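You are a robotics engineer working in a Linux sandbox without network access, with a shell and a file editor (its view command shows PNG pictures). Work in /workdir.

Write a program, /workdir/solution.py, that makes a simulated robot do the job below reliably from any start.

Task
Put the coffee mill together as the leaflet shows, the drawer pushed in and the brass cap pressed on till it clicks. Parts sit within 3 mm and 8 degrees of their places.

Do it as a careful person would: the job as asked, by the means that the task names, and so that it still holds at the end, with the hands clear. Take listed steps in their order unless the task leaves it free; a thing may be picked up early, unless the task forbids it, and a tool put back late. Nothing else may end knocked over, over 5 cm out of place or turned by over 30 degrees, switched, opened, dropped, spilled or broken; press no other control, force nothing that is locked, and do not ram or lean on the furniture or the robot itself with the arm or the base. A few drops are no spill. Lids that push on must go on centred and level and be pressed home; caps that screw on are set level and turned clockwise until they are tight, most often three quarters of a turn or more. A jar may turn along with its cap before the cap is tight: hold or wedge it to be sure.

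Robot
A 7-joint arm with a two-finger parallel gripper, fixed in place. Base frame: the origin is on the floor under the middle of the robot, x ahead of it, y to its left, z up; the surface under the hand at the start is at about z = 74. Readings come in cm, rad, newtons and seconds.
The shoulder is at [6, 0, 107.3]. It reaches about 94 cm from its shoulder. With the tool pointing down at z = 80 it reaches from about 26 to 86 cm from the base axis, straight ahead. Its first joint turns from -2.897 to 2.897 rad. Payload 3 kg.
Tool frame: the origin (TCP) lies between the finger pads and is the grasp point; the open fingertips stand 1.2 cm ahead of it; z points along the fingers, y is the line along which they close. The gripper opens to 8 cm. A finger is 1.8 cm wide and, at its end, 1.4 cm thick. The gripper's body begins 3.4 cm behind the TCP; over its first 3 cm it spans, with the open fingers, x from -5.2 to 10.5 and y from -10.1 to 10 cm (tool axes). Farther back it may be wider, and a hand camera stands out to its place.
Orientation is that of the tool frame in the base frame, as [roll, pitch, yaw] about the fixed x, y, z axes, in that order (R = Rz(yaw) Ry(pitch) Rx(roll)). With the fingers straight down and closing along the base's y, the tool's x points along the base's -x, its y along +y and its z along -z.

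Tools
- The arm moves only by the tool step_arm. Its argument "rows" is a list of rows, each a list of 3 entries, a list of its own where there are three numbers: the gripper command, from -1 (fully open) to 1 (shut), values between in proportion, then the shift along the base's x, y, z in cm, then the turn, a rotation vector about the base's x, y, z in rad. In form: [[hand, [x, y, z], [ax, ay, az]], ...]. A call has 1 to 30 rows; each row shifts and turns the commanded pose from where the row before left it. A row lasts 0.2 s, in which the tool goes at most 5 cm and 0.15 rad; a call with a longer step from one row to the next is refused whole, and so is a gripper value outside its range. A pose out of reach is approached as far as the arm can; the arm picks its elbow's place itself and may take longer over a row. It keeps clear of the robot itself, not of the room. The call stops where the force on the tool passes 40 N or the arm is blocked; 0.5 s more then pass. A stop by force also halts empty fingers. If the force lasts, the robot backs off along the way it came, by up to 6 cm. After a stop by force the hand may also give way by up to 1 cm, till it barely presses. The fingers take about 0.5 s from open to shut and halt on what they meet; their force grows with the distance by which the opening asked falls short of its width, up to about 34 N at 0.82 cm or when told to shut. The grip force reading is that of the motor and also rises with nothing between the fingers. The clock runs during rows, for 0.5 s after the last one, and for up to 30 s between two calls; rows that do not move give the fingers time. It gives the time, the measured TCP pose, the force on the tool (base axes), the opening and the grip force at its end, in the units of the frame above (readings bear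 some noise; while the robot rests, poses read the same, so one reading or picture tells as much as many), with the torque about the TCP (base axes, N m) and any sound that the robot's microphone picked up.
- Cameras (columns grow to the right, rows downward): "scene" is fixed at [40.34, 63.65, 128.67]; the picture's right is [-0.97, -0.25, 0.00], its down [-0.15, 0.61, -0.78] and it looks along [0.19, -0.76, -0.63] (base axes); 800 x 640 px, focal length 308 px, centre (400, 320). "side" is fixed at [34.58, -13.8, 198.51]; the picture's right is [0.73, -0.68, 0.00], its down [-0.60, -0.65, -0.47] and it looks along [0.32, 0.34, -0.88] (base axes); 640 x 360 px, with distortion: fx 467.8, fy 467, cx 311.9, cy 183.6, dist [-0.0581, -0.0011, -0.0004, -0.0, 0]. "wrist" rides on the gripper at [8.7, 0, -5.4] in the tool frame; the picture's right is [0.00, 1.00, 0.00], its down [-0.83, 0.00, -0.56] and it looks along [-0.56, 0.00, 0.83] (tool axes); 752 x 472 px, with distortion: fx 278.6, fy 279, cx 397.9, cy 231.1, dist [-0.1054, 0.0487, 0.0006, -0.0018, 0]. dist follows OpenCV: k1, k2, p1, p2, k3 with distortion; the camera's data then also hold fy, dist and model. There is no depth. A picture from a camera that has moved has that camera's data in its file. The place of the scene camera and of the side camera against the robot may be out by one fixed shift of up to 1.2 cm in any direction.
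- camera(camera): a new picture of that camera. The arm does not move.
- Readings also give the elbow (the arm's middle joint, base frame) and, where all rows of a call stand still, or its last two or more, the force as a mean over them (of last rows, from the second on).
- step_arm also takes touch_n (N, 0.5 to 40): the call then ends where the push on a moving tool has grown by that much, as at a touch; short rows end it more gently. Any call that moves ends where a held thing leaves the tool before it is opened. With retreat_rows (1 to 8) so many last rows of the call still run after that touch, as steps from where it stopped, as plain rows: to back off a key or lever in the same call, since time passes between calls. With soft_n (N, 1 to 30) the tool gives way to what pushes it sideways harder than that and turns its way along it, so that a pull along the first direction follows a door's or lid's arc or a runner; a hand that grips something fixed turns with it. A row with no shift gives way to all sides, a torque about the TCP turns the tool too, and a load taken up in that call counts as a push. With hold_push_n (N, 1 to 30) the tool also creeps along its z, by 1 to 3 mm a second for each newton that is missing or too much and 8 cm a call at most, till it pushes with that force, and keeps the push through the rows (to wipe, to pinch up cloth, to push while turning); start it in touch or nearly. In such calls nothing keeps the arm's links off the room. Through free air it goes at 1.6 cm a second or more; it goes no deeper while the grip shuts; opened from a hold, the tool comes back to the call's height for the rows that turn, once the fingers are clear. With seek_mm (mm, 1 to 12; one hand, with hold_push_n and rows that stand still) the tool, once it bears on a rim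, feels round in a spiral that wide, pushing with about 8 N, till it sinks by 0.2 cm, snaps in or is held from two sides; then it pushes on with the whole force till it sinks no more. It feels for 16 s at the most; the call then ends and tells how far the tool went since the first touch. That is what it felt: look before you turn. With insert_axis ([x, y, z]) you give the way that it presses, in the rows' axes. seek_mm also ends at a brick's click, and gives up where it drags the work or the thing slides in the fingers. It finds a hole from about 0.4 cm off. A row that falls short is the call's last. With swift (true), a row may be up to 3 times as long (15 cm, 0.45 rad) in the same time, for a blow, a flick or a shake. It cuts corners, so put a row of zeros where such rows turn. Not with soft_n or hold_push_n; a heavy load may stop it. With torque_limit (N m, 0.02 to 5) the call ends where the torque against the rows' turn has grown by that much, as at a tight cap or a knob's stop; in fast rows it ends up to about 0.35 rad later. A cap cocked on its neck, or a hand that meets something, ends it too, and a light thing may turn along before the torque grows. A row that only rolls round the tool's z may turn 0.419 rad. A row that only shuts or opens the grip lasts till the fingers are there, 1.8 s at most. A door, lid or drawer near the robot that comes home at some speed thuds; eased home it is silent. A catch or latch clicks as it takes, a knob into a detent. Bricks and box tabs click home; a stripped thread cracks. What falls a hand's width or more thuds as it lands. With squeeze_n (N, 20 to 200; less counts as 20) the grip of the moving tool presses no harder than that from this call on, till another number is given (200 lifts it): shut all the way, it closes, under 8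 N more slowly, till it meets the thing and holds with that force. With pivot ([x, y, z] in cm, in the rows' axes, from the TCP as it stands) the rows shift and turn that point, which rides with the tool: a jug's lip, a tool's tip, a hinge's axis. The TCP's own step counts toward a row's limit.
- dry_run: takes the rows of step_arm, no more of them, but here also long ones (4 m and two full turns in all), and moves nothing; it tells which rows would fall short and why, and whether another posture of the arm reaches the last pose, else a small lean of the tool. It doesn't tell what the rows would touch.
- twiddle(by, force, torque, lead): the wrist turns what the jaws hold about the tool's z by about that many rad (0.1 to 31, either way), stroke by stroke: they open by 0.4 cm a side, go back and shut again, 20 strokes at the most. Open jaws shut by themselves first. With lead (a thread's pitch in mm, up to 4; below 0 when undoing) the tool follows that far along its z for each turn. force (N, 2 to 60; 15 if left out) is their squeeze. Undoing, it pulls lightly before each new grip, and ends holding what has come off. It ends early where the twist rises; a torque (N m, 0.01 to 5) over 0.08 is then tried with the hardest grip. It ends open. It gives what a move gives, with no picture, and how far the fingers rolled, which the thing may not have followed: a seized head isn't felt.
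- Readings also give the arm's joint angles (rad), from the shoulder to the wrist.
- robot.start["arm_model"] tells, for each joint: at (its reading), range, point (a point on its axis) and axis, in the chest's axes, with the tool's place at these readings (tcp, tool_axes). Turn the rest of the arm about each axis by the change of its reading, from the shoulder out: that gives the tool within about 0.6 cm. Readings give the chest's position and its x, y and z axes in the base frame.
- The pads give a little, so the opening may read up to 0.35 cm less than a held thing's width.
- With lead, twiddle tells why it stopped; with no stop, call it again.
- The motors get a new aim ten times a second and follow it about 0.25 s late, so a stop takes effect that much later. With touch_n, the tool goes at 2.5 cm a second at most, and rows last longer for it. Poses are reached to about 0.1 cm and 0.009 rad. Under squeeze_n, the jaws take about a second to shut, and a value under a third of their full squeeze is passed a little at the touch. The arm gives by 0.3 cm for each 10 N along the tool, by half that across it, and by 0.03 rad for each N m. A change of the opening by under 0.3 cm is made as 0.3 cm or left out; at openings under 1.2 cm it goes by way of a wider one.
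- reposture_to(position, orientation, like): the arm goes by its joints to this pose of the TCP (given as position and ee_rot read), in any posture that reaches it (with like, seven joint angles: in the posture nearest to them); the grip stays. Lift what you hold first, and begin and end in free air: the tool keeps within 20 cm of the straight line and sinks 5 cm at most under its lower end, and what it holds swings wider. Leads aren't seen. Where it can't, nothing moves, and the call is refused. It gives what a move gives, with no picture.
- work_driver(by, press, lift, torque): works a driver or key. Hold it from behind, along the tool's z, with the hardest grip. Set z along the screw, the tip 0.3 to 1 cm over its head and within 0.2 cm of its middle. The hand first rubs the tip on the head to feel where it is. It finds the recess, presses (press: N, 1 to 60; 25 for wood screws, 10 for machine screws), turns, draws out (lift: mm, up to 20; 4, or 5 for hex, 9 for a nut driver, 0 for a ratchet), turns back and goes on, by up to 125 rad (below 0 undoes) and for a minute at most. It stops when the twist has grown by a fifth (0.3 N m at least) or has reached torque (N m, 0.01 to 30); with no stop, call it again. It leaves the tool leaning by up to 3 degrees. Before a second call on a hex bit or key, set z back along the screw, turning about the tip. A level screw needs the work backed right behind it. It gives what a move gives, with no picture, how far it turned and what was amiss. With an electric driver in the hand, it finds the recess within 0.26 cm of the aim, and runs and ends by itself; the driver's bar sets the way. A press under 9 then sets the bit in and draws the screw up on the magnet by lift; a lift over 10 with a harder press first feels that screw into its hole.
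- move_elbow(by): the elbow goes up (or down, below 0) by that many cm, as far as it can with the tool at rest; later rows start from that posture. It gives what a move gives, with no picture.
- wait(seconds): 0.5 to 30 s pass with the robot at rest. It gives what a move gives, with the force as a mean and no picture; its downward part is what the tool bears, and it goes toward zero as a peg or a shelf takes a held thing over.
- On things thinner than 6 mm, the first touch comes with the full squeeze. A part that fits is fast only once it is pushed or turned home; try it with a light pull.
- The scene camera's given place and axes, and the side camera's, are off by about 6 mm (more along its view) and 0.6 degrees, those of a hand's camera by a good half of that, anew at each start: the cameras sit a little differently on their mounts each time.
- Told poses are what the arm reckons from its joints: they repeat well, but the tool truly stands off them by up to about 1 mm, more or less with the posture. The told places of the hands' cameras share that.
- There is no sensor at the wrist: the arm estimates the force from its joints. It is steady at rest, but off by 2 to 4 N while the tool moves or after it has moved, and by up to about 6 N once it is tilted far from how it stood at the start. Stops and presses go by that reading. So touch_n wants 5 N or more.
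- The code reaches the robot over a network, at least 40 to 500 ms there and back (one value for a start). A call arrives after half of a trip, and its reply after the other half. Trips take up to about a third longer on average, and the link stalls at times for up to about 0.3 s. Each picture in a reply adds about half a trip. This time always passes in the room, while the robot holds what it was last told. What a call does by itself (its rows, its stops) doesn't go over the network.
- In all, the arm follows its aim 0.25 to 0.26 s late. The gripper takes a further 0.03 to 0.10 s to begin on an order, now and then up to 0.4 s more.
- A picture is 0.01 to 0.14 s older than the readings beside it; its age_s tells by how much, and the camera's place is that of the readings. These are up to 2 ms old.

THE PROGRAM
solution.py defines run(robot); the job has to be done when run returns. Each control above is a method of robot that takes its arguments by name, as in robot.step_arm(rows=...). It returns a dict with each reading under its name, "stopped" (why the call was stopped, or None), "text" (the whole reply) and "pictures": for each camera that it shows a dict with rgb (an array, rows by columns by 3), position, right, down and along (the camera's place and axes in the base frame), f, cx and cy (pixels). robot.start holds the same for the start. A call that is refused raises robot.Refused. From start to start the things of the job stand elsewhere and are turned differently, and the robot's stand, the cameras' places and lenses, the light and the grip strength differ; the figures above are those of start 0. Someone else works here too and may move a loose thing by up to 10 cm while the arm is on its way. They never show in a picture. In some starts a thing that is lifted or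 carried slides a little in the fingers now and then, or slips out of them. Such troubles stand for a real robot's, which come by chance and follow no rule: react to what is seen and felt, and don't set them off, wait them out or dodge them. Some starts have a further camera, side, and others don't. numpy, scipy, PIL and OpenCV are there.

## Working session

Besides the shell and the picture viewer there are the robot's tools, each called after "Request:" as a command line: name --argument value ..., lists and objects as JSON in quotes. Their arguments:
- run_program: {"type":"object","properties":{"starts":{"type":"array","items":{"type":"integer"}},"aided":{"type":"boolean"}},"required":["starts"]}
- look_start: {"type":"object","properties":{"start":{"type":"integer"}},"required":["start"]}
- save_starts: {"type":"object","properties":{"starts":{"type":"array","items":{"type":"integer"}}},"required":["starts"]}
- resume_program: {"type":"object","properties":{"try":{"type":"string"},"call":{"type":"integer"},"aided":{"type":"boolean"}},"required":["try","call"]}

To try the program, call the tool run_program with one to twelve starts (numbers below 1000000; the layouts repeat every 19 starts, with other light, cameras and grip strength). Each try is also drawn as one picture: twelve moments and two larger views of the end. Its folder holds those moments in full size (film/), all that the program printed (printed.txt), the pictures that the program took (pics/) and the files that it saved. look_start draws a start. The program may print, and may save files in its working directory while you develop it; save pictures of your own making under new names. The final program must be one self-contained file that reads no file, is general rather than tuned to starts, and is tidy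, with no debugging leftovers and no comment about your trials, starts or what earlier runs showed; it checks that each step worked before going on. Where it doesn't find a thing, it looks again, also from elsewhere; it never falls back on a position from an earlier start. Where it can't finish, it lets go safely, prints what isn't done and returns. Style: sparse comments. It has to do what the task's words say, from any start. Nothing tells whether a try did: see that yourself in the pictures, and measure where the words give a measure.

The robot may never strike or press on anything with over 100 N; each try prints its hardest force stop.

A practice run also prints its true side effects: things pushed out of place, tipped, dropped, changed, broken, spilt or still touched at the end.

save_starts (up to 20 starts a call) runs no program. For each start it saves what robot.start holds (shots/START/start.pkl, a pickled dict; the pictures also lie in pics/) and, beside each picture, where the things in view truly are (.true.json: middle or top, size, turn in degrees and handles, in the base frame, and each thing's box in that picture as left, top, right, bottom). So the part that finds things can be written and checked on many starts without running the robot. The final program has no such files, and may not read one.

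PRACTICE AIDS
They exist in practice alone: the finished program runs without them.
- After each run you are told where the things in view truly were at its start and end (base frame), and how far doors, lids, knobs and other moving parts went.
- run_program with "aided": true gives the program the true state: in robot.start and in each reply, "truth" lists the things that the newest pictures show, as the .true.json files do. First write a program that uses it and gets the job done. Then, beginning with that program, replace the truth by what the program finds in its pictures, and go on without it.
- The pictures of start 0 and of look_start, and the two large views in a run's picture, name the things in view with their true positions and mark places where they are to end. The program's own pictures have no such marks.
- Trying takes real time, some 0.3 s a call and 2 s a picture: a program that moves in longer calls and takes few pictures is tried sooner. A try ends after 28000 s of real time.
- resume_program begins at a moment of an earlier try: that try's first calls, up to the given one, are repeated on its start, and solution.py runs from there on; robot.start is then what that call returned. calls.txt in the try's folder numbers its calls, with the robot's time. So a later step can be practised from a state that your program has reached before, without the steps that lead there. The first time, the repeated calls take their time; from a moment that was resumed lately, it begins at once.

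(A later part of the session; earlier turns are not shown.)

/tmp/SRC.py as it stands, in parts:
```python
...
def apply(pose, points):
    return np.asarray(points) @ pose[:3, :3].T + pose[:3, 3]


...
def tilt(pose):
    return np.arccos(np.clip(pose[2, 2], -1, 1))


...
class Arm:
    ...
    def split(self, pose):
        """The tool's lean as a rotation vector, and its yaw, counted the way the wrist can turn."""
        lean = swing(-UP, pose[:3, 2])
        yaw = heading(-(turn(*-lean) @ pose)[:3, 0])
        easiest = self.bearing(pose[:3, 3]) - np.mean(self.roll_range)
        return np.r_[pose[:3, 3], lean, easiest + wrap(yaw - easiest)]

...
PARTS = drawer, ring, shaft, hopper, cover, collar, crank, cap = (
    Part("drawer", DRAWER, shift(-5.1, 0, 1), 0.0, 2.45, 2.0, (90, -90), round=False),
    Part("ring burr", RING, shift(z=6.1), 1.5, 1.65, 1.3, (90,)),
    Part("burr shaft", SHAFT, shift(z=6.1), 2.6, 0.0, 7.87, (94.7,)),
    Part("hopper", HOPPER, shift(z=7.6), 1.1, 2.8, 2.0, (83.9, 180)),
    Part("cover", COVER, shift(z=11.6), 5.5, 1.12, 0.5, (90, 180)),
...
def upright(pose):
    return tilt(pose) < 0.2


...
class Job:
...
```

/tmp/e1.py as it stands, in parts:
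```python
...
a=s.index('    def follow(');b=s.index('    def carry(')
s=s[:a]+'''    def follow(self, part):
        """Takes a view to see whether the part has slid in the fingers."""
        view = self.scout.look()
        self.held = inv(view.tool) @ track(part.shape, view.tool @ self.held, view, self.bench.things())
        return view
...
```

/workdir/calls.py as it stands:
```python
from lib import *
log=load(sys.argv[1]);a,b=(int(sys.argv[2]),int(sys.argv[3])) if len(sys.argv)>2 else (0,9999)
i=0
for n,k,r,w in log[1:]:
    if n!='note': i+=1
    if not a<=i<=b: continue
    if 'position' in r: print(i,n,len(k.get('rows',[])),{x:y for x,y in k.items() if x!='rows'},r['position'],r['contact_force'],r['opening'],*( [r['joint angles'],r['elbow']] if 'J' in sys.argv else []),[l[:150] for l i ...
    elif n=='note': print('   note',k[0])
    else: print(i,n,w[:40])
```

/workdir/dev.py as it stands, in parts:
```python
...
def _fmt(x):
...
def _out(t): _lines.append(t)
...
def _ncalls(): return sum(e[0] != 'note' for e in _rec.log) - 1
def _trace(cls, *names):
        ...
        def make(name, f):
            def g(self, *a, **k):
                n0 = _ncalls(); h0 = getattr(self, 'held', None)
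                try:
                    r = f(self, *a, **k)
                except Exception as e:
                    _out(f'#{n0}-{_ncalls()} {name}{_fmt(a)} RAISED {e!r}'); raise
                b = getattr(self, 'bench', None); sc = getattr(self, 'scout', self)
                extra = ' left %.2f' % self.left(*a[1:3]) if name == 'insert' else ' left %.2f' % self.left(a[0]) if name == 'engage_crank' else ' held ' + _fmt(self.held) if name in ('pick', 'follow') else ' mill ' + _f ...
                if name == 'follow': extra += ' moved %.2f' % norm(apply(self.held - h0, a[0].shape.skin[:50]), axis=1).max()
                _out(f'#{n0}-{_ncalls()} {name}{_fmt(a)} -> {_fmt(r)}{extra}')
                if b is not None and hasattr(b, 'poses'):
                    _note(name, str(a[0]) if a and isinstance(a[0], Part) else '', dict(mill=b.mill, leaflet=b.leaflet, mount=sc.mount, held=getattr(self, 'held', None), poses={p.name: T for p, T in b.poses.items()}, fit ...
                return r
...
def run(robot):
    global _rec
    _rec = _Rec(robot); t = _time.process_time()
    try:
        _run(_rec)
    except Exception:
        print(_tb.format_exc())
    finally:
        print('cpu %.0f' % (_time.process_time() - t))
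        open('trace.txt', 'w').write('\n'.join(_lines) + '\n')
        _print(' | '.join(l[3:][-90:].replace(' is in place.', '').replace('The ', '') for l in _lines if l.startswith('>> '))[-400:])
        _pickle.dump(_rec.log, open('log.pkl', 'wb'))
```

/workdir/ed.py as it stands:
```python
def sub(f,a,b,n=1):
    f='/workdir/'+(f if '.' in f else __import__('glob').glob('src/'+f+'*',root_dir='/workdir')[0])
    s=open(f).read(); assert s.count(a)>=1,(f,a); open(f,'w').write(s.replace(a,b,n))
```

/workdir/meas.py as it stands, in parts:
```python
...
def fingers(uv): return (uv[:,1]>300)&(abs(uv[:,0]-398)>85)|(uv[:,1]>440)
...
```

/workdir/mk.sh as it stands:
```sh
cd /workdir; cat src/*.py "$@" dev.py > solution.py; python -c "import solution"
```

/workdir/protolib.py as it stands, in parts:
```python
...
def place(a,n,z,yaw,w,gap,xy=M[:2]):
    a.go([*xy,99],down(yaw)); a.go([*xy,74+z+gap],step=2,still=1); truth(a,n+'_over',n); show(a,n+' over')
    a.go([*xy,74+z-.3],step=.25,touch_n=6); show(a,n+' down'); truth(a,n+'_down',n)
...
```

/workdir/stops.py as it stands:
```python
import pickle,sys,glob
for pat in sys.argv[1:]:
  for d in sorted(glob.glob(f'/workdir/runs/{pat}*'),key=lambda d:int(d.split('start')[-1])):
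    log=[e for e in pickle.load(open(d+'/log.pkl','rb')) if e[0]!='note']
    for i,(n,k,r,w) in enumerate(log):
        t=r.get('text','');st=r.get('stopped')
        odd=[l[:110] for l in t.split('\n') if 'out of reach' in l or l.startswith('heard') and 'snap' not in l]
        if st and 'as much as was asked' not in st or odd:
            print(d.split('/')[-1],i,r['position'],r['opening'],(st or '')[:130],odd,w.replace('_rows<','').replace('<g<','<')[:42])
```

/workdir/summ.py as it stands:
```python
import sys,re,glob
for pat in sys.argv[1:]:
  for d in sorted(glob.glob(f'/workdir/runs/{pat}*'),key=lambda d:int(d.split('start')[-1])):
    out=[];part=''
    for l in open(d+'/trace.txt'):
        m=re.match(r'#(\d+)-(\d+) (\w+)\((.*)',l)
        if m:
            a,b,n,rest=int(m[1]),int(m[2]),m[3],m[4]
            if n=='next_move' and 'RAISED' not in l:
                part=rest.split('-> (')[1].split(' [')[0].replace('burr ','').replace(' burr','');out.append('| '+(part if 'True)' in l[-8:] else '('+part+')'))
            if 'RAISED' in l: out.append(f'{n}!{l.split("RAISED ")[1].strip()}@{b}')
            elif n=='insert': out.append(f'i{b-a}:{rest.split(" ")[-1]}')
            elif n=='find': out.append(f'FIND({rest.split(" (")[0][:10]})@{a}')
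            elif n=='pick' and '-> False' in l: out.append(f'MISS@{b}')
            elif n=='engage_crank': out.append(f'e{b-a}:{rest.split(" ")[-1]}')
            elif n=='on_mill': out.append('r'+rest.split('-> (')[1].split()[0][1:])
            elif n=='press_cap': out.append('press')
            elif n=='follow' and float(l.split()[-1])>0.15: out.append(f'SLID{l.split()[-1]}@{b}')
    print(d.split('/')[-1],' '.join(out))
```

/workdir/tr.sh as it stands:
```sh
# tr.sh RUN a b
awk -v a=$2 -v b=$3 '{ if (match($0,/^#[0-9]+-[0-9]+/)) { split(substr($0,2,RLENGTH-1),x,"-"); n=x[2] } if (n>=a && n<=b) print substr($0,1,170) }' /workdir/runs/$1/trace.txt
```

```bash
cd /workdir && python summ.py 025; python stops.py 025 | grep -v "out of reach" | cut -c1-200; cat v/tplan.txt | cut -c1-220
```

```text
025_start0 | (shaft) | (ring) | (cap) | drawer i11:-0.11 r.48 | ring i5:-0.01 r.50 | shaft i5:0.17 r.36 | hopper i5:-0.01 r.37 | cover i6:-0.05 r.43 | collar i6:0.03 r.43 | crank i5:1.03 e4:0.02 r.44 | cap i5:0.11 r.55 r.52 press
025_start4 FIND(cap)@22 | (cover) | (hopper) SLID0.17@73 | (crank) SLID0.64@91 | (collar) | drawer i6:-0.26 r.45 | ring i5:0.00 r.49 | shaft r.12 r.06 r.11 r.09 r.12 r.10 r.23 r.18 FIND(burr shaft)@186 r.12 r.04 r.20 r.18 r.13 r.10 r.21 r.14 FIND(burr shaft)@242 assemble!Failed('the burr shaft was not found')@298
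025_start5 | (ring) | drawer i5:-0.33 r.46 | ring i5:0.01 r.55 | shaft i5:0.16 r.45 | hopper i5:-0.03 r.36 | cover i6:-0.00 r.40 | collar i6:0.01 r.43 | crank SLID0.46@237 i5:1.14 e5:0.06 r.44 | cap i5:0.03 r.56 r.54 press
025_start6 | drawer i6:-0.20 r.50 | ring i9:-0.04 r.54 | shaft i4:0.08 r.45 | hopper i5:-0.04 r.38 | cover i6:-0.02 r.44 | collar i6:-0.04 r.44 | crank i5:0.04 e3:0.01 r.45 | cap i3:0.10 r.55 r.55 press
025_start10 | (crank) | drawer i6:-0.36 r.45 | ring r.14 r.07 r.13 r.08 FIND(ring burr)@87 | ring i5:-0.04 r.55 | shaft i5:0.23 r.47 | hopper i5:0.01 r.38 | cover r.18 r.18 r.18 r.18 FIND(cover)@204 | cover r.24 r.24 r.18 r.18 FIND(cover)@237 | cover i6:0.04 r.46 | collar i6:-0.03 r.42 | crank i4:1.12 e4:0.06 r.44 | cap r.00 r.00 r.00 r.00 FIND(cap)@359 MISS@380 | cap i3:0.09 r.53 r.54 press
025_start12 | (crank) SLID0.68@37 | drawer r.20 r.14 r.00 r.00 FIND(drawer)@53 | drawer i6:-0.42 r.47 | ring r.06 r.00 r.00 r.00 FIND(ring burr)@120 | ring i5:0.04 r.54 | shaft r.10 r.08 r.10 r.07 FIND(burr shaft)@181 next_move!Failed('the hand cannot get at the burr shaft')@201 assemble!Failed('the hand cannot get at the burr shaft')@201
025_start13 | (cover) FIND(cover)@34 MISS@54 | drawer i6:-0.31 r.51 | ring i5:0.05 r.54 | shaft i5:-0.01 r.50 | hopper i5:-0.02 r.39 | cover i6:-0.02 r.45 | collar i6:0.00 r.47 | crank i5:1.06 e5:0.04 r.47 | cap i5:0.07 r.55 r.54 press
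025_start16 | (collar) FIND(collar)@34 MISS@55 | (cap) | drawer i6:-0.07 r.45 | ring i5:-0.09 r.52 | shaft i3:0.23 r.34 | hopper i5:-0.03 r.34 | cover i6:0.04 r.34 | collar i6:0.00 r.39 | crank i5:1.10 e4:0.05 r.45 | cap i5:0.14 r.52 r.54 press
025_start4 185 [75.72, -10.06, 91.82] 0.0 stopped in row 7: the held thing left the tool; the commanded pose is now the measured one [] move<travel<go<carry<stack<handle<install<
025_start10 86 [68.96, 2.13, 85.35] 0.0 stopped in row 3: the held thing left the tool; the commanded pose is now the measured one [] move<travel<go<carry<stack<handle<install<
025_start10 203 [58.34, -16.52, 93.24] 0.0 stopped in row 5: the held thing left the tool; the commanded pose is now the measured one ['heard: thud'] move<travel<go<carry<stack<handle<install<
025_start10 236 [57.53, -18.39, 87.01] 0.0 stopped in row 4: the held thing left the tool; the commanded pose is now the measured one [] move<travel<go<carry<stack<handle<install<
025_start12 52 [55.36, 42.61, 81.85] 0.0 stopped in row 4: the held thing left the tool; the commanded pose is now the measured one [] move<travel<go<carry<enter_drawer<handle<i
025_start12 119 [38.25, 23.01, 79.89] 2.92 stopped in row 4: the held thing left the tool; the commanded pose is now the measured one [] move<travel<go<carry<stack<handle<install<
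025_start12 180 [65.72, 12.65, 91.99] 0.0 stopped in row 6: the held thing left the tool; the commanded pose is now the measured one [] move<travel<go<carry<stack<handle<install<
0 (shaft:0>0 13s) (ring:8>8 4s) (cap:0>0) drawer:0>0 ring:0>0 shaft:0>0 hopper:52>52 cover:32>32 collar:0>0 crank:16>16 cap:0>0
1 (hopper:0>0) drawer:23>23 ring:0>0 shaft:0>0 hopper:52>52 cover:32>32 collar:-8>-8 crank:0>0 cap:23>23
2 (cap:0>0 3s) drawer:8>8 ring:0>0 3s shaft:0>0 4s hopper:52>52 11s cover:32>32 11s collar:8>8 6s crank:0>0 cap:0>0 6s
3 (ring:0>0 12s) drawer:-8>-8 7s ring:0>0 11s shaft:0>0 9s hopper:52>52 8s cover:16>16 4s collar:-8>-8 crank:0>0 cap:0>0
4 (cover:0>0 7s) (crank:-8>-8 r2.0 43s) (collar:8>8 r1.8 21s) drawer:-8>-8 ring:-8>-8 shaft:0>0 hopper:52>52 cover:32>32 3s collar:0>0 3s crank:0>0 cap:16>16
5 (ring:0>0) drawer:8>8 ring:0>0 shaft:0>0 hopper:52>52 cover:32>32 3s collar:0>0 crank:0>0 cap:16>16
6 drawer:-8>-8 ring:0>0 shaft:0>0 hopper:52>52 cover:32>32 collar:8>8 4s crank:0>0 cap:0>0 4s
7 (cover:8>8) drawer:0>0 ring:0>0 3s shaft:0>0 hopper:52>52 cover:32>32 collar:0>0 crank:0>0 cap:8>8
8 (cover:0>0 7s) (cap:8>8 r1.2 21s) drawer:8>8 ring:-8>-8 shaft:0>0 hopper:52>52 5s cover:32>32 3s collar:8>8 crank:0>0 cap:0>0
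9 (cap:16>16 r1.2 12s) drawer:8>8 ring:-8>-8 shaft:0>0 hopper:52>52 cover:32>32 3s collar:0>0 crank:0>0 cap:0>0
10 (crank:0>0) drawer:-8>-8 ring:0>0 shaft:0>0 hopper:52>52 cover:32>32 collar:-8>-8 crank:0>0 cap:16>16
11 (crank:16>16 10s) drawer:8>8 ring:0>0 shaft:0>0 hopper:52>52 cover:23>23 collar:0>0 crank:0>0 cap:0>0
12 (crank:-8>-8 12s) drawer:-8>-8 ring:0>0 shaft:0>0 hopper:52>52 cover:32>32 collar:0>0 crank:0>0 cap:0>0
13 (cover:0>0) drawer:-8>-8 ring:0>0 shaft:0>0 hopper:52>52 cover:32>32 collar:0>0 crank:-8>-8 cap:0>0
14 (cover:8>8) (crank:8>8 13s) drawer:-8>-8 ring:0>0 shaft:0>0 hopper:52>52 cover:32>32 collar:0>0 crank:32>32 cap:0>0
15 (ring:-16>-16) (crank:16>16) (drawer:16>16) drawer:-8>-8 ring:0>0 shaft:0>0 hopper:52>52 3s cover:32>32 collar:-16>-16 crank:0>0 cap:8>8
16 (collar:0>0) (cap:0>0) drawer:-8>-8 ring:0>0 shaft:0>0 hopper:52>52 cover:42>42 collar:0>0 crank:0>0 cap:0>0
17 (ring:8>8 4s) (cap:23>23 4s) drawer:0>0 ring:8>8 shaft:0>0 hopper:52>52 cover:32>32 3s collar:8>8 crank:8>8 cap:0>0
18 (collar:0>0) (crank:-16>-16 6s) drawer:-8>-8 ring:-8>-8 shaft:0>0 hopper:52>52 cover:32>32 collar:0>0 crank:0>0 cap:0>0
```

View /workdir/runs/025_start4/film.png

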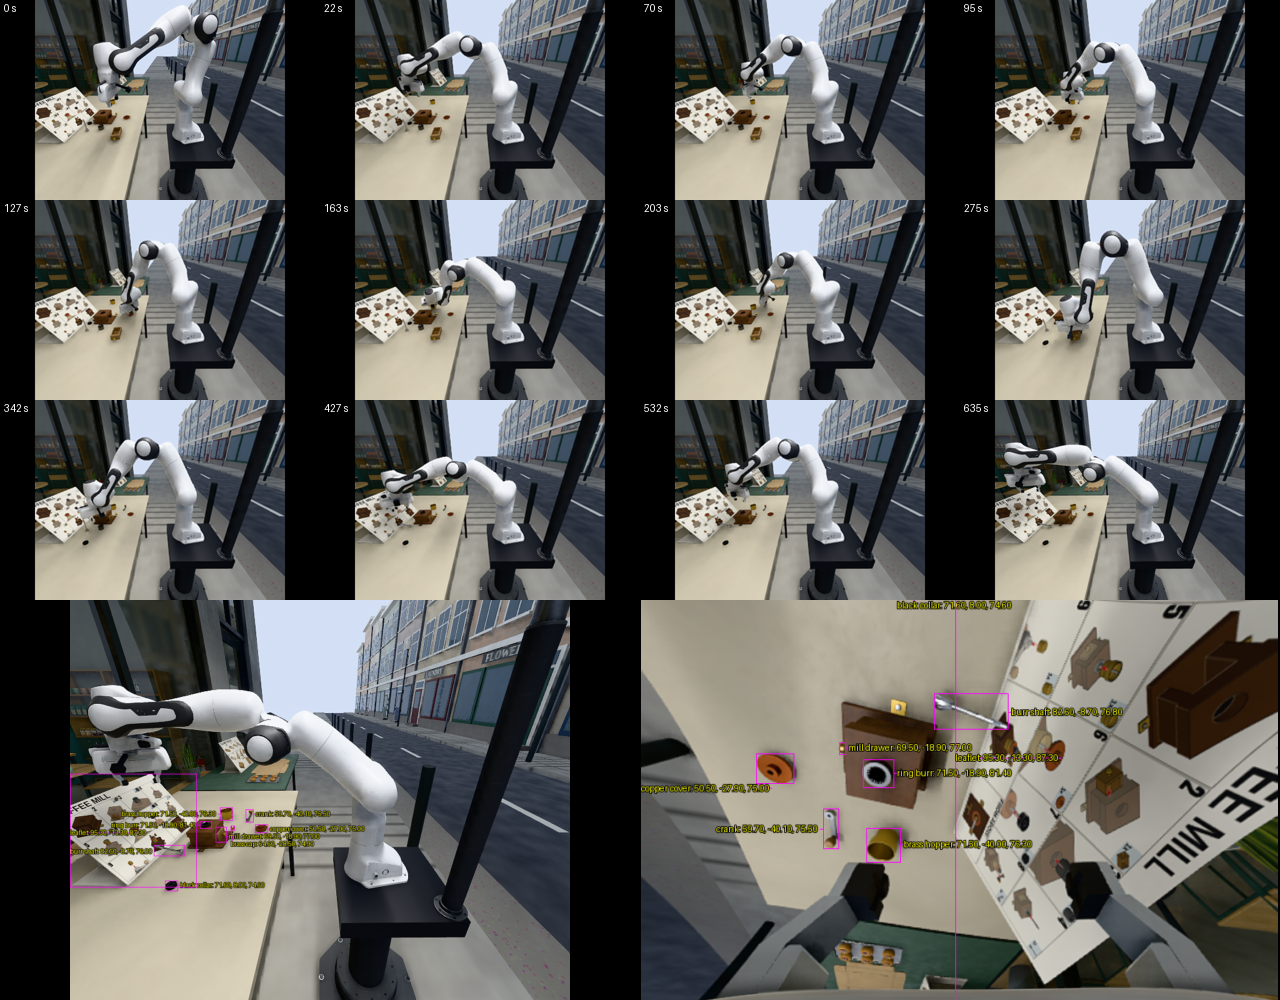

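```bash
cd /workdir && cat pv.py; sh tr.sh 025_start12 180 203; python calls.py 025_start4 184 200 | cut -c1-110 | grep camera; python calls.py 025_start12 180 202 | cut -c1-110 | grep camera
```

```text
"""pv.py RUN call... : pictures at those calls with the map drawn"""
from lib import *
run=sys.argv[1];ev=events(run);V=ev[-1][3];ims=[]
for c in map(int,sys.argv[2:]):
    v=min(V,key=lambda v:abs(v.n-c));n,p,st,_,i=next((e for e in ev if e[4]>=v.n),ev[-1])
    items=[(MILL,st['mill'])]+[(PN[k].shape,T) for k,T in st['poses'].items()]
    im=draw(v,items)
    if n=='follow': im=draw(v,[(PN[p].shape,v.tool@st['held'])],img=im,col=(0,0,255))
    cv2.putText(im,str(v.n),(5,25),0,.8,(255,0,0),2);ims.append(im)
if len(ims)%2: ims.append(ims[0]*0)
cv2.imwrite('v/a.png',np.vstack([np.hstack(ims[i:i+2]) for i in range(0,len(ims),2)]))
#190-190 on_table(burr shaft (V V V) 0) -> (0.19 [68.78 10.18 74.01|0.0 0.0 2.3])
#190-190 on_table(burr shaft (V V V) 94.70) -> (0.39 [79.22 -2.09 75.25|180.0 85.3 -51.9])
#190-190 on_mill(burr shaft (V V V) ..) -> (0.10 [56.42 11.01 82.59|0.0 0.0 -0.0]) rel [-0.03 -0.02 2.49|0.0 0.0 0.0] agr 0.16 col 0.44
#190-190 on_mill(burr shaft (V V V) ..) -> (0.08 [56.43 10.96 80.10|0.0 0.0 -0.0]) rel [-0.02 -0.07 0.00|0.0 0.0 0.0] agr 0.13 col 0.31
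#201-201 on_table(burr shaft (V V V) 0) -> (0.20 [74.29 4.70 74.01|0.0 0.0 3.8])
#201-201 on_table(burr shaft (V V V) 94.70) -> (0.43 [68.89 11.52 75.25|-180.0 85.3 127.1])
#201-201 on_mill(burr shaft (V V V) ..) -> (0.10 [56.48 10.98 81.06|0.0 0.0 -0.0]) rel [0.03 -0.04 0.96|0.0 0.0 0.0] agr 0.17 col 0.41
#201-201 on_mill(burr shaft (V V V) ..) -> (0.07 [56.49 11.10 80.10|0.0 0.0 -0.0]) rel [0.04 0.08 0.00|0.0 0.0 0.0] agr 0.12 col 0.28
#181-201 find(burr shaft (65.71 12.65 92.00)) -> True
#201-201 next_move(burr shaft) RAISED Failed('the hand cannot get at the burr shaft')
#22-201 assemble() RAISED Failed('the hand cannot get at the burr shaft')
>> Stopped, because the hand cannot get at the burr shaft. Not fitted: burr shaft, hopper, cover, collar, crank, cap.
>> cpu 81
189 camera picture<look<look_from<find<g<handle<ins
192 camera picture<look<look_from<find<g<handle<ins
195 camera picture<look<look_from<find<g<handle<ins
198 camera picture<look<look_from<find<g<handle<ins
184 camera picture<look<look_from<find<g<handle<ins
187 camera picture<look<look_from<find<g<handle<ins
190 camera picture<look<look_from<find<g<handle<ins
193 camera picture<look<look_from<find<g<handle<ins
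197 camera picture<look<look_from<find<g<handle<ins
201 camera picture<look<look_from<find<g<handle<ins
```

```bash
cd /workdir && python pv.py 025_start12 184 190 193 201; cp v/a.png v/b.png;  python pv.py 025_start4 189 195; python -c "
import cv2,numpy as np
cv2.imwrite('v/a.png',np.vstack([cv2.imread('v/b.png'),cv2.imread('v/a.png')]))"
```

```text
(no output)
```

View /workdir/v/a.png

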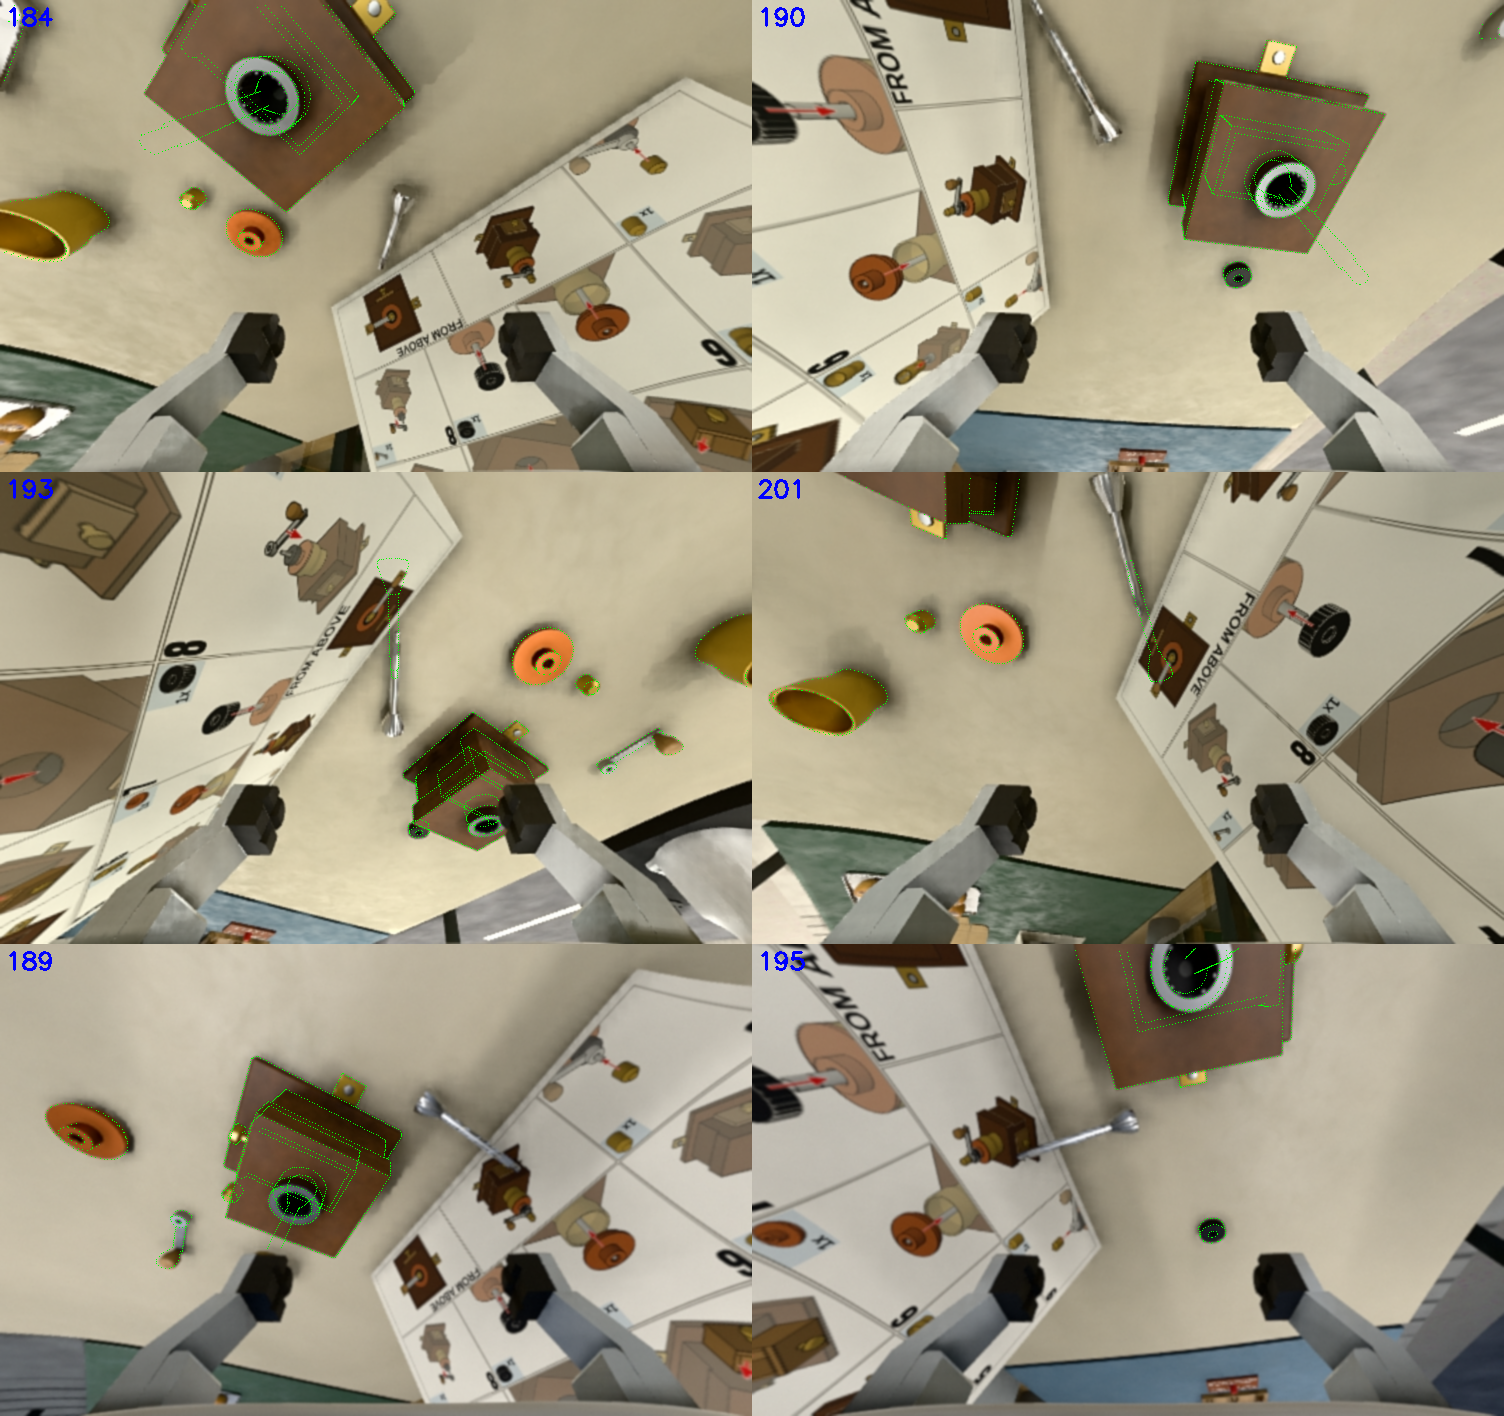

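```bash
cd /workdir && cat > inj.py <<'EOF'


# ---- development: let go of parts on the way, to practise the recovery ----
_left = dict(zip(PARTS, _DROPS)); _rng = None
_rows0, _carry0 = Arm._rows, Job.carry
def _carry(self, part, pose):
    global _rng
    _rng = _rng or np.random.default_rng(int(self.arm.robot.start['pictures']['scene']['rgb'].sum()) + _SEED)
    self.arm._drop = _rng.choice([1, 2, 2, 3, 3, 4, 5, 6, 8, 11]) if _left[part] > 0 and part is PARTS[len(self.bench.fitted)] and upright(self.arm.pose @ self.held) else None
    try:
        return _carry0(self, part, pose)
    except Dropped:
        _left[part] -= 1; raise
    finally:
        self.arm._drop = None
def _rows(self, rows, **o):
    k = getattr(self, '_drop', None)
    if k is not None:
        if k < len(rows):
            g = float(np.clip(1 - (self.opening + 1.5) / 4, -1, 1))
            self.reading = self.robot.step_arm(rows=rows[:k] + [[g, r[1], r[2]] for r in rows[k:k + 2]], **o)
            self.holding = False; self.grip = g
            raise Dropped
        self._drop -= len(rows)
    return _rows0(self, rows, **o)
Arm._rows, Job.carry = _rows, _carry
EOF
cat > mki.sh <<'EOF'
# mki.sh "1,2,0,2,2,2,2,2" seed
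cd /workdir; printf "\n_DROPS = ($1)\n_SEED = $2\n" > /tmp/cfg.py; sh mk.sh /tmp/cfg.py inj.py
EOF
python - <<'EOF'
from ed import sub
sub('dev.py',"l[3:][-90:].replace(' is in place.', '')","l[3:][:60].replace(' is in place.', '').replace(' slipped out of the fingers.', '!')")
sub('dev.py',"""                _out(f'#{n0}-{_ncalls()} {name}{_fmt(a)} -> {_fmt(r)}{extra}')""","""                if name == 'find' and r: T = b.poses[a[0]]; extra += ' at %.1f,%.1f,%.1f/%.0f' % (*apply(inv(b.mill) @ T, a[0].shape.middle), np.degrees(tilt(T)))
                _out(f'#{n0}-{_ncalls()} {name}{_fmt(a)} -> {_fmt(r)}{extra}')""")
sub('summ.py',"""out.append(f'FIND({rest.split(" (")[0][:10]})@{a}')""","""out.append(f'FIND({rest.split(" (")[0][:10]} {l.split()[-1]})@{a}')""")
sub('summ.py',"""elif n=='on_mill': out.append('r'+rest.split('-> (')[1].split()[0][1:])""","""elif n=='on_mill' and not prev.startswith('on_'): out.append('r'+rest.split('-> (')[1].split()[0][1:])""")
sub('summ.py',"""            a,b,n,rest=int""","""            prev=n
            a,b,n,rest=int""")
sub('summ.py',"out=[];","out=[];n='';")
EOF
sh mki.sh "2,2,0,2,2,2,2,2" 0
```

```text
(no output)
```

Request:
run_program --starts '[1,3,7,9,11,14,15,18]' --aided true

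```text
start 1: the program ran to its end; ended at 644 s after 315 calls; force stops 0; side effects: none; picture: runs/026_start1/film.png
truly, at the start (base frame, cm): mill drawer middle [39.1, 64.2, 76.0], turned -125.0 degrees; ring burr middle [30.5, 60.3, 75.3], turned 2.0 degrees; burr shaft middle [33.7, 54.9, 79.5], turned -62.0 degrees; brass hopper middle [34.5, 33.0, 76.3], turned 174.0 degrees; copper cover middle [51.7, 24.7, 75.0], turned -66.0 degrees; black collar middle [58.9, 51.3, 74.6], turned 50.0 degrees; crank middle [69.6, 23.1, 75.5], turned 175.0 degrees; brass cap middle [59.2, 44.0, 74.9], turned -69.0 degrees
truly, at the end (base frame, cm): mill drawer middle [44.9, 46.3, 77.0], turned -45.0 degrees; ring burr middle [46.2, 49.3, 82.9], turned -90.0 degrees; burr shaft middle [31.6, 47.9, 74.8], turned -8.0 degrees; brass hopper middle [37.8, 26.5, 76.3], turned 160.0 degrees; copper cover middle [51.7, 24.7, 75.0], turned -66.0 degrees; black collar middle [58.9, 51.3, 74.6], turned 50.0 degrees; crank middle [69.6, 23.1, 75.5], turned 175.0 degrees; brass cap middle [59.2, 44.0, 74.9], turned -69.0 degrees; leaflet middle [66.1, 74.9, 87.3], turned -51.0 degrees
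drawer! | drawer! | drawer | ring burr! | ring burr! | Stopped, because the ring burr was not found. Not fitted: ri | cpu 130

start 3: the program ran to its end; ended at 2127 s after 883 calls; force stops 0; side effects: none; picture: runs/026_start3/film.png
truly, at the start (base frame, cm): mill drawer middle [54.9, 4.9, 76.0], turned -6.0 degrees; ring burr middle [45.4, -27.2, 75.3], turned 9.0 degrees; burr shaft middle [57.4, -11.0, 79.5], turned -65.0 degrees; brass hopper middle [38.5, -39.2, 76.3], turned 179.0 degrees; copper cover middle [71.7, -28.6, 75.0], turned -59.0 degrees; black collar middle [65.7, -39.6, 74.6], turned 2.0 degrees; crank middle [54.8, -58.5, 75.5], turned 47.0 degrees; brass cap middle [45.0, -40.0, 74.9], turned 100.0 degrees
truly, at the end (base frame, cm): 
drawer! | drawer! | drawer | ring burr! | ring burr! | ring burr | burr shaft | hopper! | hopper! | hopper | cover! | Stopped, because the cover did not go home. Not fitted: cove | cpu 1977

start 7: the program ran to its end; ended at 396 s after 201 calls; force stops 0; side effects: none; picture: runs/026_start7/film.png
truly, at the start (base frame, cm): mill drawer middle [74.4, 7.0, 76.0], turned 72.0 degrees; ring burr middle [79.0, -11.3, 75.3], turned -123.0 degrees; burr shaft middle [53.6, -1.5, 79.5], turned -107.0 degrees; brass hopper middle [55.8, -37.5, 76.3], turned 16.0 degrees; copper cover middle [39.4, -14.4, 75.0], turned -169.0 degrees; black collar middle [53.3, -51.8, 74.6], turned 171.0 degrees; crank middle [51.8, -26.7, 75.5], turned -155.0 degrees; brass cap middle [65.5, -39.2, 74.9], turned 117.0 degrees
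truly, at the end (base frame, cm): mill drawer middle [59.5, -14.0, 77.0], turned -90.0 degrees; ring burr middle [61.6, -14.0, 82.5], turned -122.0 degrees; burr shaft middle [53.6, -1.5, 79.5], turned -107.0 degrees; brass hopper middle [55.8, -37.5, 76.3], turned 16.0 degrees; copper cover middle [37.5, -20.0, 75.0], turned -169.0 degrees; black collar middle [53.3, -51.8, 74.6], turned 171.0 degrees; crank middle [51.8, -26.7, 75.5], turned -155.0 degrees; brass cap middle [65.5, -39.2, 74.9], turned 117.0 degrees; leaflet middle [94.8, -16.6, 87.3], turned -87.0 degrees
drawer! | drawer! | drawer | ring burr! | Stopped, because the hand cannot get at the ring burr. Not f | cpu 88

start 9: the program ran to its end; ended at 2076 s after 976 calls; force stops 1, the hardest at 40 N; side effects: none; picture: runs/026_start9/film.png
truly, at the start (base frame, cm): mill drawer middle [30.2, 46.4, 76.0], turned -161.0 degrees; ring burr middle [41.4, 69.5, 75.3], turned -19.0 degrees; burr shaft middle [52.5, 54.2, 79.5], turned -76.0 degrees; brass hopper middle [72.0, 36.4, 76.3], turned -129.0 degrees; copper cover middle [69.5, 24.5, 75.0], turned 165.0 degrees; black collar middle [73.0, 12.2, 74.6], turned 23.0 degrees; crank middle [72.8, 2.0, 75.5], turned 157.0 degrees; brass cap middle [78.3, 39.9, 74.9], turned 118.0 degrees
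truly, at the end (base frame, cm): mill drawer middle [55.5, 35.7, 77.0], turned -45.0 degrees; ring burr middle [56.9, 37.2, 81.4], turned -34.0 degrees; burr shaft middle [57.0, 37.1, 85.6], turned -105.0 degrees; brass hopper middle [56.9, 37.2, 83.9], turned -136.0 degrees; copper cover middle [57.0, 37.2, 86.6], turned 157.0 degrees; black collar middle [57.0, 37.2, 88.3], turned 26.0 degrees; crank middle [59.5, 34.6, 90.2], turned -45.0 degrees; brass cap middle [57.0, 37.1, 91.0], turned 78.0 degrees; leaflet middle [75.6, 64.8, 87.3], turned -43.0 degrees
drawer! | drawer! | drawer | ring burr! | ring burr! | ring burr | burr shaft | hopper! | hopper! | hopper | cover! | cover! | cover | collar! | collar! | collar | crank! | crank! | crank | cap! | cap! | cap | coffee mill is put together. | cpu 337

start 11: the program ran to its end; ended at 855 s after 444 calls; force stops 0; side effects: none; picture: runs/026_start11/film.png
truly, at the start (base frame, cm): mill drawer middle [37.3, 47.0, 76.0], turned 155.0 degrees; ring burr middle [50.1, 14.6, 75.3], turned 1.0 degrees; burr shaft middle [60.4, 42.2, 79.5], turned -81.0 degrees; brass hopper middle [58.6, 16.5, 76.3], turned -127.0 degrees; copper cover middle [70.6, 14.8, 75.0], turned -61.0 degrees; black collar middle [44.9, 18.6, 74.6], turned 179.0 degrees; crank middle [71.1, 24.7, 75.5], turned 128.0 degrees; brass cap middle [67.4, 2.1, 74.9], turned -180.0 degrees
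truly, at the end (base frame, cm): mill drawer middle [54.5, 31.0, 77.0], turned -90.0 degrees; ring burr middle [56.5, 31.1, 81.4], turned -8.0 degrees; burr shaft middle [56.4, 31.0, 85.6], turned -75.0 degrees; brass hopper middle [49.3, 6.4, 76.9], turned -130.0 degrees; copper cover middle [70.6, 14.8, 75.0], turned -61.0 degrees; black collar middle [44.9, 18.6, 74.6], turned 179.0 degrees; crank middle [56.5, 1.0, 75.5], turned -91.0 degrees; brass cap middle [67.4, 2.1, 74.9], turned -180.0 degrees
drawer! | drawer! | drawer | ring burr! | ring burr! | ring burr | burr shaft | hopper! | hopper! | Stopped, because the hopper was not found. Not fitted: hoppe | cpu 174

start 14: the program ran to its end; ended at 736 s after 343 calls; force stops 0; side effects: none; picture: runs/026_start14/film.png
truly, at the start (base frame, cm): mill drawer middle [35.6, 34.0, 76.0], turned -26.0 degrees; ring burr middle [51.3, 22.9, 75.3], turned -58.0 degrees; burr shaft middle [54.8, 29.0, 79.5], turned -63.0 degrees; brass hopper middle [66.4, 22.2, 76.3], turned -99.0 degrees; copper cover middle [40.7, 18.1, 75.0], turned -109.0 degrees; black collar middle [53.9, -13.8, 74.6], turned 154.0 degrees; crank middle [68.0, 11.6, 75.5], turned 66.0 degrees; brass cap middle [48.0, -0.4, 74.9], turned -55.0 degrees
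truly, at the end (base frame, cm): mill drawer middle [54.5, 10.9, 77.0], turned -90.0 degrees; ring burr middle [56.3, 11.0, 82.2], turned -62.0 degrees; burr shaft middle [54.8, 29.0, 79.5], turned -63.0 degrees; brass hopper middle [66.4, 22.2, 76.3], turned -99.0 degrees; copper cover middle [35.5, 20.0, 75.0], turned -79.0 degrees; black collar middle [53.9, -13.8, 74.6], turned 154.0 degrees; crank middle [38.6, -4.1, 75.5], turned -89.0 degrees; brass cap middle [48.0, -0.4, 74.9], turned -55.0 degrees; leaflet middle [85.8, 6.1, 87.3], turned -96.0 degrees
drawer! | drawer! | drawer | ring burr! | ring burr! | Stopped, because the ring burr was not found. Not fitted: ri | cpu 144

start 15: the program ran to its end; ended at 1771 s after 903 calls; force stops 0; side effects: none; picture: runs/026_start15/film.png
truly, at the start (base frame, cm): mill drawer middle [52.8, 53.3, 76.0], turned 102.0 degrees; ring burr middle [72.9, 42.3, 75.3], turned 80.0 degrees; burr shaft middle [42.2, 42.2, 79.5], turned -57.0 degrees; brass hopper middle [83.6, 8.4, 76.3], turned -57.0 degrees; copper cover middle [53.3, 15.9, 75.0], turned 53.0 degrees; black collar middle [83.3, 22.1, 74.6], turned 23.0 degrees; crank middle [69.2, 30.0, 75.5], turned -60.0 degrees; brass cap middle [74.5, 21.2, 74.9], turned 8.0 degrees
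truly, at the end (base frame, cm): mill drawer middle [55.4, 35.7, 77.0], turned -45.0 degrees; ring burr middle [57.0, 37.1, 81.4], turned 78.0 degrees; burr shaft middle [56.9, 37.2, 85.6], turned -52.0 degrees; brass hopper middle [56.9, 37.1, 83.9], turned -108.0 degrees; copper cover middle [56.9, 37.2, 86.6], turned 171.0 degrees; black collar middle [56.9, 37.1, 88.3], turned 20.0 degrees; crank middle [66.5, 18.4, 75.2], turned -30.0 degrees; brass cap middle [74.5, 21.2, 74.9], turned 8.0 degrees
drawer! | drawer! | drawer | ring burr! | ring burr! | ring burr | burr shaft | hopper! | hopper! | hopper | cover! | cover! | cover | collar! | collar! | collar | crank! | Stopped, because the crank was not found. Not fitted: crank, | cpu 381

start 18: the program ran to its end; ended at 498 s after 194 calls; force stops 0; side effects: none; picture: runs/026_start18/film.png
truly, at the start (base frame, cm): mill drawer middle [9.2, 76.6, 76.0], turned -80.0 degrees; ring burr middle [-11.0, 75.6, 75.3], turned -1.0 degrees; burr shaft middle [3.8, 67.1, 79.5], turned -17.0 degrees; brass hopper middle [47.3, 59.0, 76.3], turned -109.0 degrees; copper cover middle [7.2, 52.8, 75.0], turned 142.0 degrees; black collar middle [26.6, 48.8, 74.6], turned -109.0 degrees; crank middle [23.2, 78.0, 75.5], turned -4.0 degrees; brass cap middle [9.9, 44.5, 74.9], turned -61.0 degrees
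truly, at the end (base frame, cm): mill drawer middle [14.5, 59.6, 83.6], turned -36.0 degrees; ring burr middle [-11.0, 75.6, 75.3], turned -1.0 degrees; burr shaft middle [3.8, 67.1, 79.5], turned -17.0 degrees; brass hopper middle [47.3, 59.0, 76.3], turned -109.0 degrees; copper cover middle [7.2, 52.8, 75.0], turned 142.0 degrees; black collar middle [25.0, 40.5, 74.6], turned -106.0 degrees; crank middle [40.0, 46.6, 75.5], turned 1.0 degrees; brass cap middle [9.9, 44.5, 74.9], turned -61.0 degrees; leaflet middle [25.8, 95.2, 87.3], turned -9.0 degrees
drawer! | Stopped, because the drawer was not found. Not fitted: drawe | cpu 137
```

```bash
cd /workdir; python summ.py 026 | cut -c1-1500; python stops.py 026 | grep -v "out of reach" | cut -c1-220
```

```text
026_start1 | (hopper) | drawer FIND(drawer 4.7,14.6,2.1/0)@50 | (drawer) put_down!Dropped()@81 FIND(drawer 5.0,14.6,2.1/0)@82 | (drawer) | drawer i6:-0.07 r.52 | ring FIND(ring burr 10.2,16.1,1.4/0)@164 | ring FIND(ring burr False)@197 FIND(ring burr False)@256 assemble!Failed('the ring burr was not found')@313
026_start3 | (ring) | drawer FIND(drawer -9.1,16.7,2.1/0)@51 | (drawer) put_down!Dropped()@84 FIND(drawer -9.1,16.3,2.1/0)@85 | (drawer) | drawer i6:-0.24 r.46 | ring FIND(ring burr -16.6,5.3,1.3/0)@166 | ring FIND(ring burr -11.2,3.8,1.3/0)@197 | ring i5:-0.01 r.54 | shaft i5:0.13 r.42 | hopper FIND(hopper -19.6,-18.6,2.7/84)@286 | (hopper) | hopper FIND(hopper -22.8,-1.8,2.7/84)@337 | (hopper) FIND(hopper -22.8,-1.8,2.7/84)@360 SLID0.27@393 | hopper i5:-0.02 r.33 | cover FIND(cover 6.1,-8.1,1.0/180)@435 | (cover) SLID0.50@468 FIND(cover -5.4,-18.8,1.0/180)@472 | (cover) FIND(cover -3.6,-20.6,1.0/180)@508 | (cover) FIND(cover -5.3,-21.1,1.0/180)@548 | (cover) FIND(cover -1.7,-19.7,1.0/180)@585 |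 (cover) FIND(cover -5.0,-21.7,1.0/180)@624 | (cover) FIND(cover -6.6,-18.2,1.0/180)@664 | (cover) FIND(cover -3.3,-19.3,1.0/180)@704 | (cover) FIND(cover -3.3,-20.4,1.0/180)@743 | (cover) FIND(cover -4.5,-20.0,1.0/180)@781 | (cover) FIND(cover -2.3,-21.7,1.0/180)@820 | (cover) FIND(cover -1.2,-23.4,1.0/180)@859 assemble!Failed('the cover did not go home')@881
026_start7 FIND(cap 4.0,-25.2,0.9/0)@22 | (cover) | drawer FIND(drawer 12.8,20.9,2.1/0)@73 | drawer FIND(drawer 8.4,18.3,2.1/0)@108 | drawer i6:-0.27 r.46 | ring FIND(ring burr 6.1,-1.4,2.0/90)@177 next_move!Failed('the hand cannot get at the ring burr')@199 assemble!Failed('the hand cannot get at the ring burr')@199
026_start9 FIND(cap 17.1,-13.2,0.9/0)@22 | (cap) | drawer FIND(drawer -12.0,23.6,2.1/0)@72 | drawer FIND(drawer -12.2,21.9,2.1/0)@105 | drawer i6:-0.08 r.43 | ring FIND(ring burr 7.9,26.9,2.0/90)@174 | (ring) put_down!Dropped()@206 FIND(ring burr -1.9,17.4,1.3/0)@207 | ring i4:0.07 r.50 | shaft i5:0.09 r.40 | hopper FIND(hopper 9.9,-11.1,2.3/0)@295 | hopper FIND(hopper 12.7,-8.3,2.8/84)@327 | (hopper) FIND(hopper 12.7,-8.3,2.8/84)@352 SLID0.18@387 FIND(hopper -21.8,-5.0,2.3/0)@391 | hopper i3:0.03 r.27 FIND(hopper 0.0,0.1,10.0/0)@436 | cover FIND(cover 0.1,-17.8,1.1/0)@468 | cover FIND(cover 0.4,-17.7,1.1/0)@499 | cover i6:-0.03 r.37 | collar FIND(collar -6.4,-24.2,0.6/0)@560 | collar FIND(collar -4.9,-17.7,0.6/0)@593 | collar i6:0.01 r.35 | crank FIND(crank -11.7,-27.0,1.5/0)@654 | crank FIND(crank -15.4,-22.0,1.5/0)@680 MISS@701 | crank FIND(crank -12.7,-14.4,1.1/90)@713 | (crank) FIND(crank -12.7,-14.4,1.1/90)@775 FIND(crank -17.9,-5.9,1.5/0)@811 | crank i5:1.13 e5:0.11 r.47 | cap FIND(cap -9.3,-14.4,0.9/0)@876 | cap FIND(cap -7.7,-11.9,0.9/0)@908 | cap i5:0.09 r.53 r.55 press
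026_start11 | (crank) | drawer FIND(drawer -16.7,7.2,2.1/0)@54 | drawer FIND(drawer -15.0,3.3,2.1/0)@87 | drawer i5:-0.43 r.50 | ring FIND(ring burr -6.4,-16.3,1.3/0)@153 | ring FIND(ring burr -4.5,-8.6,1.3/0)@185 | ring i5:-0.03 r.52 | shaft i5:0.06 r.48 | hopper FIND(hopper 0.4,-18.1,2.7/84)@272 | (hopper) SLID0.33@307 | hopper FIND(hopper False)@324 FIND(hopper False)@381 assemble!Failed('the hopper was not found')@442
026_start14 | (cover) | (crank) | drawer FIND(drawer -14.9,0.6,2.1/0)@69 | drawer FIND(drawer -14.8,0.8,2.1/0)@100 | drawer i6:-0.36 r.49 | ring FIND(ring burr -3.7,11.8,1.3/0)@163 | ring FIND(ring burr -8.9,11.0,1.3/0)@191 MISS@212 | ring FIND(ring burr False)@225 FIND(ring burr False)@284 assemble!Failed('the ring burr was not found')@341
026_start15 | (crank) | (drawer) put_down!Dropped()@52 FIND(drawer 6.0,26.2,2.1/0)@53 | drawer FIND(drawer -1.2,13.0,2.1/0)@87 | (drawer) | drawer i6:-0.02 r.48 | ring FIND(ring burr 15.0,-7.5,1.3/0)@172 | ring FIND(ring burr 9.0,-5.0,1.3/0)@205 | ring i5:0.02 r.54 | shaft i5:-0.01 r.48 | hopper FIND(hopper 1.0,-42.1,2.7/84)@293 | (hopper) FIND(hopper 1.0,-42.1,2.7/84)@319 SLID0.26@354 FIND(hopper 0.1,-39.4,2.3/0)@358 | hopper FIND(hopper 0.9,-31.7,2.7/84)@390 | (hopper) FIND(hopper 1.0,-31.7,2.7/84)@415 SLID0.27@447 | hopper i5:-0.02 r.40 | cover FIND(cover -17.4,-12.2,1.0/0)@491 | cover FIND(cover -12.5,-8.7,1.0/0)@523 | cover i6:-0.01 r.40 | collar FIND(collar 7.3,-26.5,0.6/0)@585 | collar FIND(collar 6.8,-24.4,0.6/0)@616 | collar i6:-0.02 r.37 | crank FIND(crank -6.5,-20.0,1.1/90)@675 | (crank) FIND(crank False)@701 MISS@760 FIND(crank -6.5,-20.0,1.1/90)@760 | (crank) FIND(crank False)@784 MISS@843 FIND(crank False)@843 assemble!Failed('the crank was not found')@901
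026_start18 | (crank) | (collar) | drawer FIND(drawer False)@77 FIND(drawer False)@134 assemble!Failed('the drawer was not found')@191
026_start3 50 [51.77, -8.4, 91.8] 7.05  ['heard: thud'] move<travel<go<carry<_carry<enter_drawer<h
026_start3 196 [53.3, -21.19, 86.91] 5.42  ['heard: thud'] move<travel<go<carry<_carry<stack<handle<i
026_start3 434 [66.09, -26.0, 96.45] 3.68  ['heard: thud'] move<travel<go<carry<_carry<stack<handle<i
026_start9 206 [39.75, 50.24, 83.99] 0.0 stopped in row 7: the held thing left the tool; the commanded pose is now the measured one [] move<travel<go<carry<_carry<put_down<handl
026_start9 326 [66.22, 36.58, 90.29] 7.37  ['heard: thud'] move<travel<go<carry<_carry<stack<handle<i
026_start9 390 [46.68, 23.39, 78.45] 7.25 stopped in row 1: the force on the tool passed its limit at 40 N (the readings are from after the stop); the commanded pose is now [] rest<open<release<put_down<handle<install<
026_start9 875 [59.83, 23.02, 90.43] 3.2  ['heard: thud'] move<travel<go<carry<_carry<stack<handle<i
026_start9 907 [59.5, 24.95, 89.42] 3.16  ['heard: thud'] move<travel<go<carry<_carry<stack<handle<i
026_start11 184 [54.11, 24.96, 86.85] 5.44  ['heard: thud'] move<travel<go<carry<_carry<stack<handle<i
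026_start15 86 [44.98, 44.61, 91.81] 7.05  ['heard: thud'] move<travel<go<carry<_carry<enter_drawer<h
026_start15 204 [62.72, 39.11, 88.02] 5.39  ['heard: thud'] move<travel<go<carry<_carry<stack<handle<i
```

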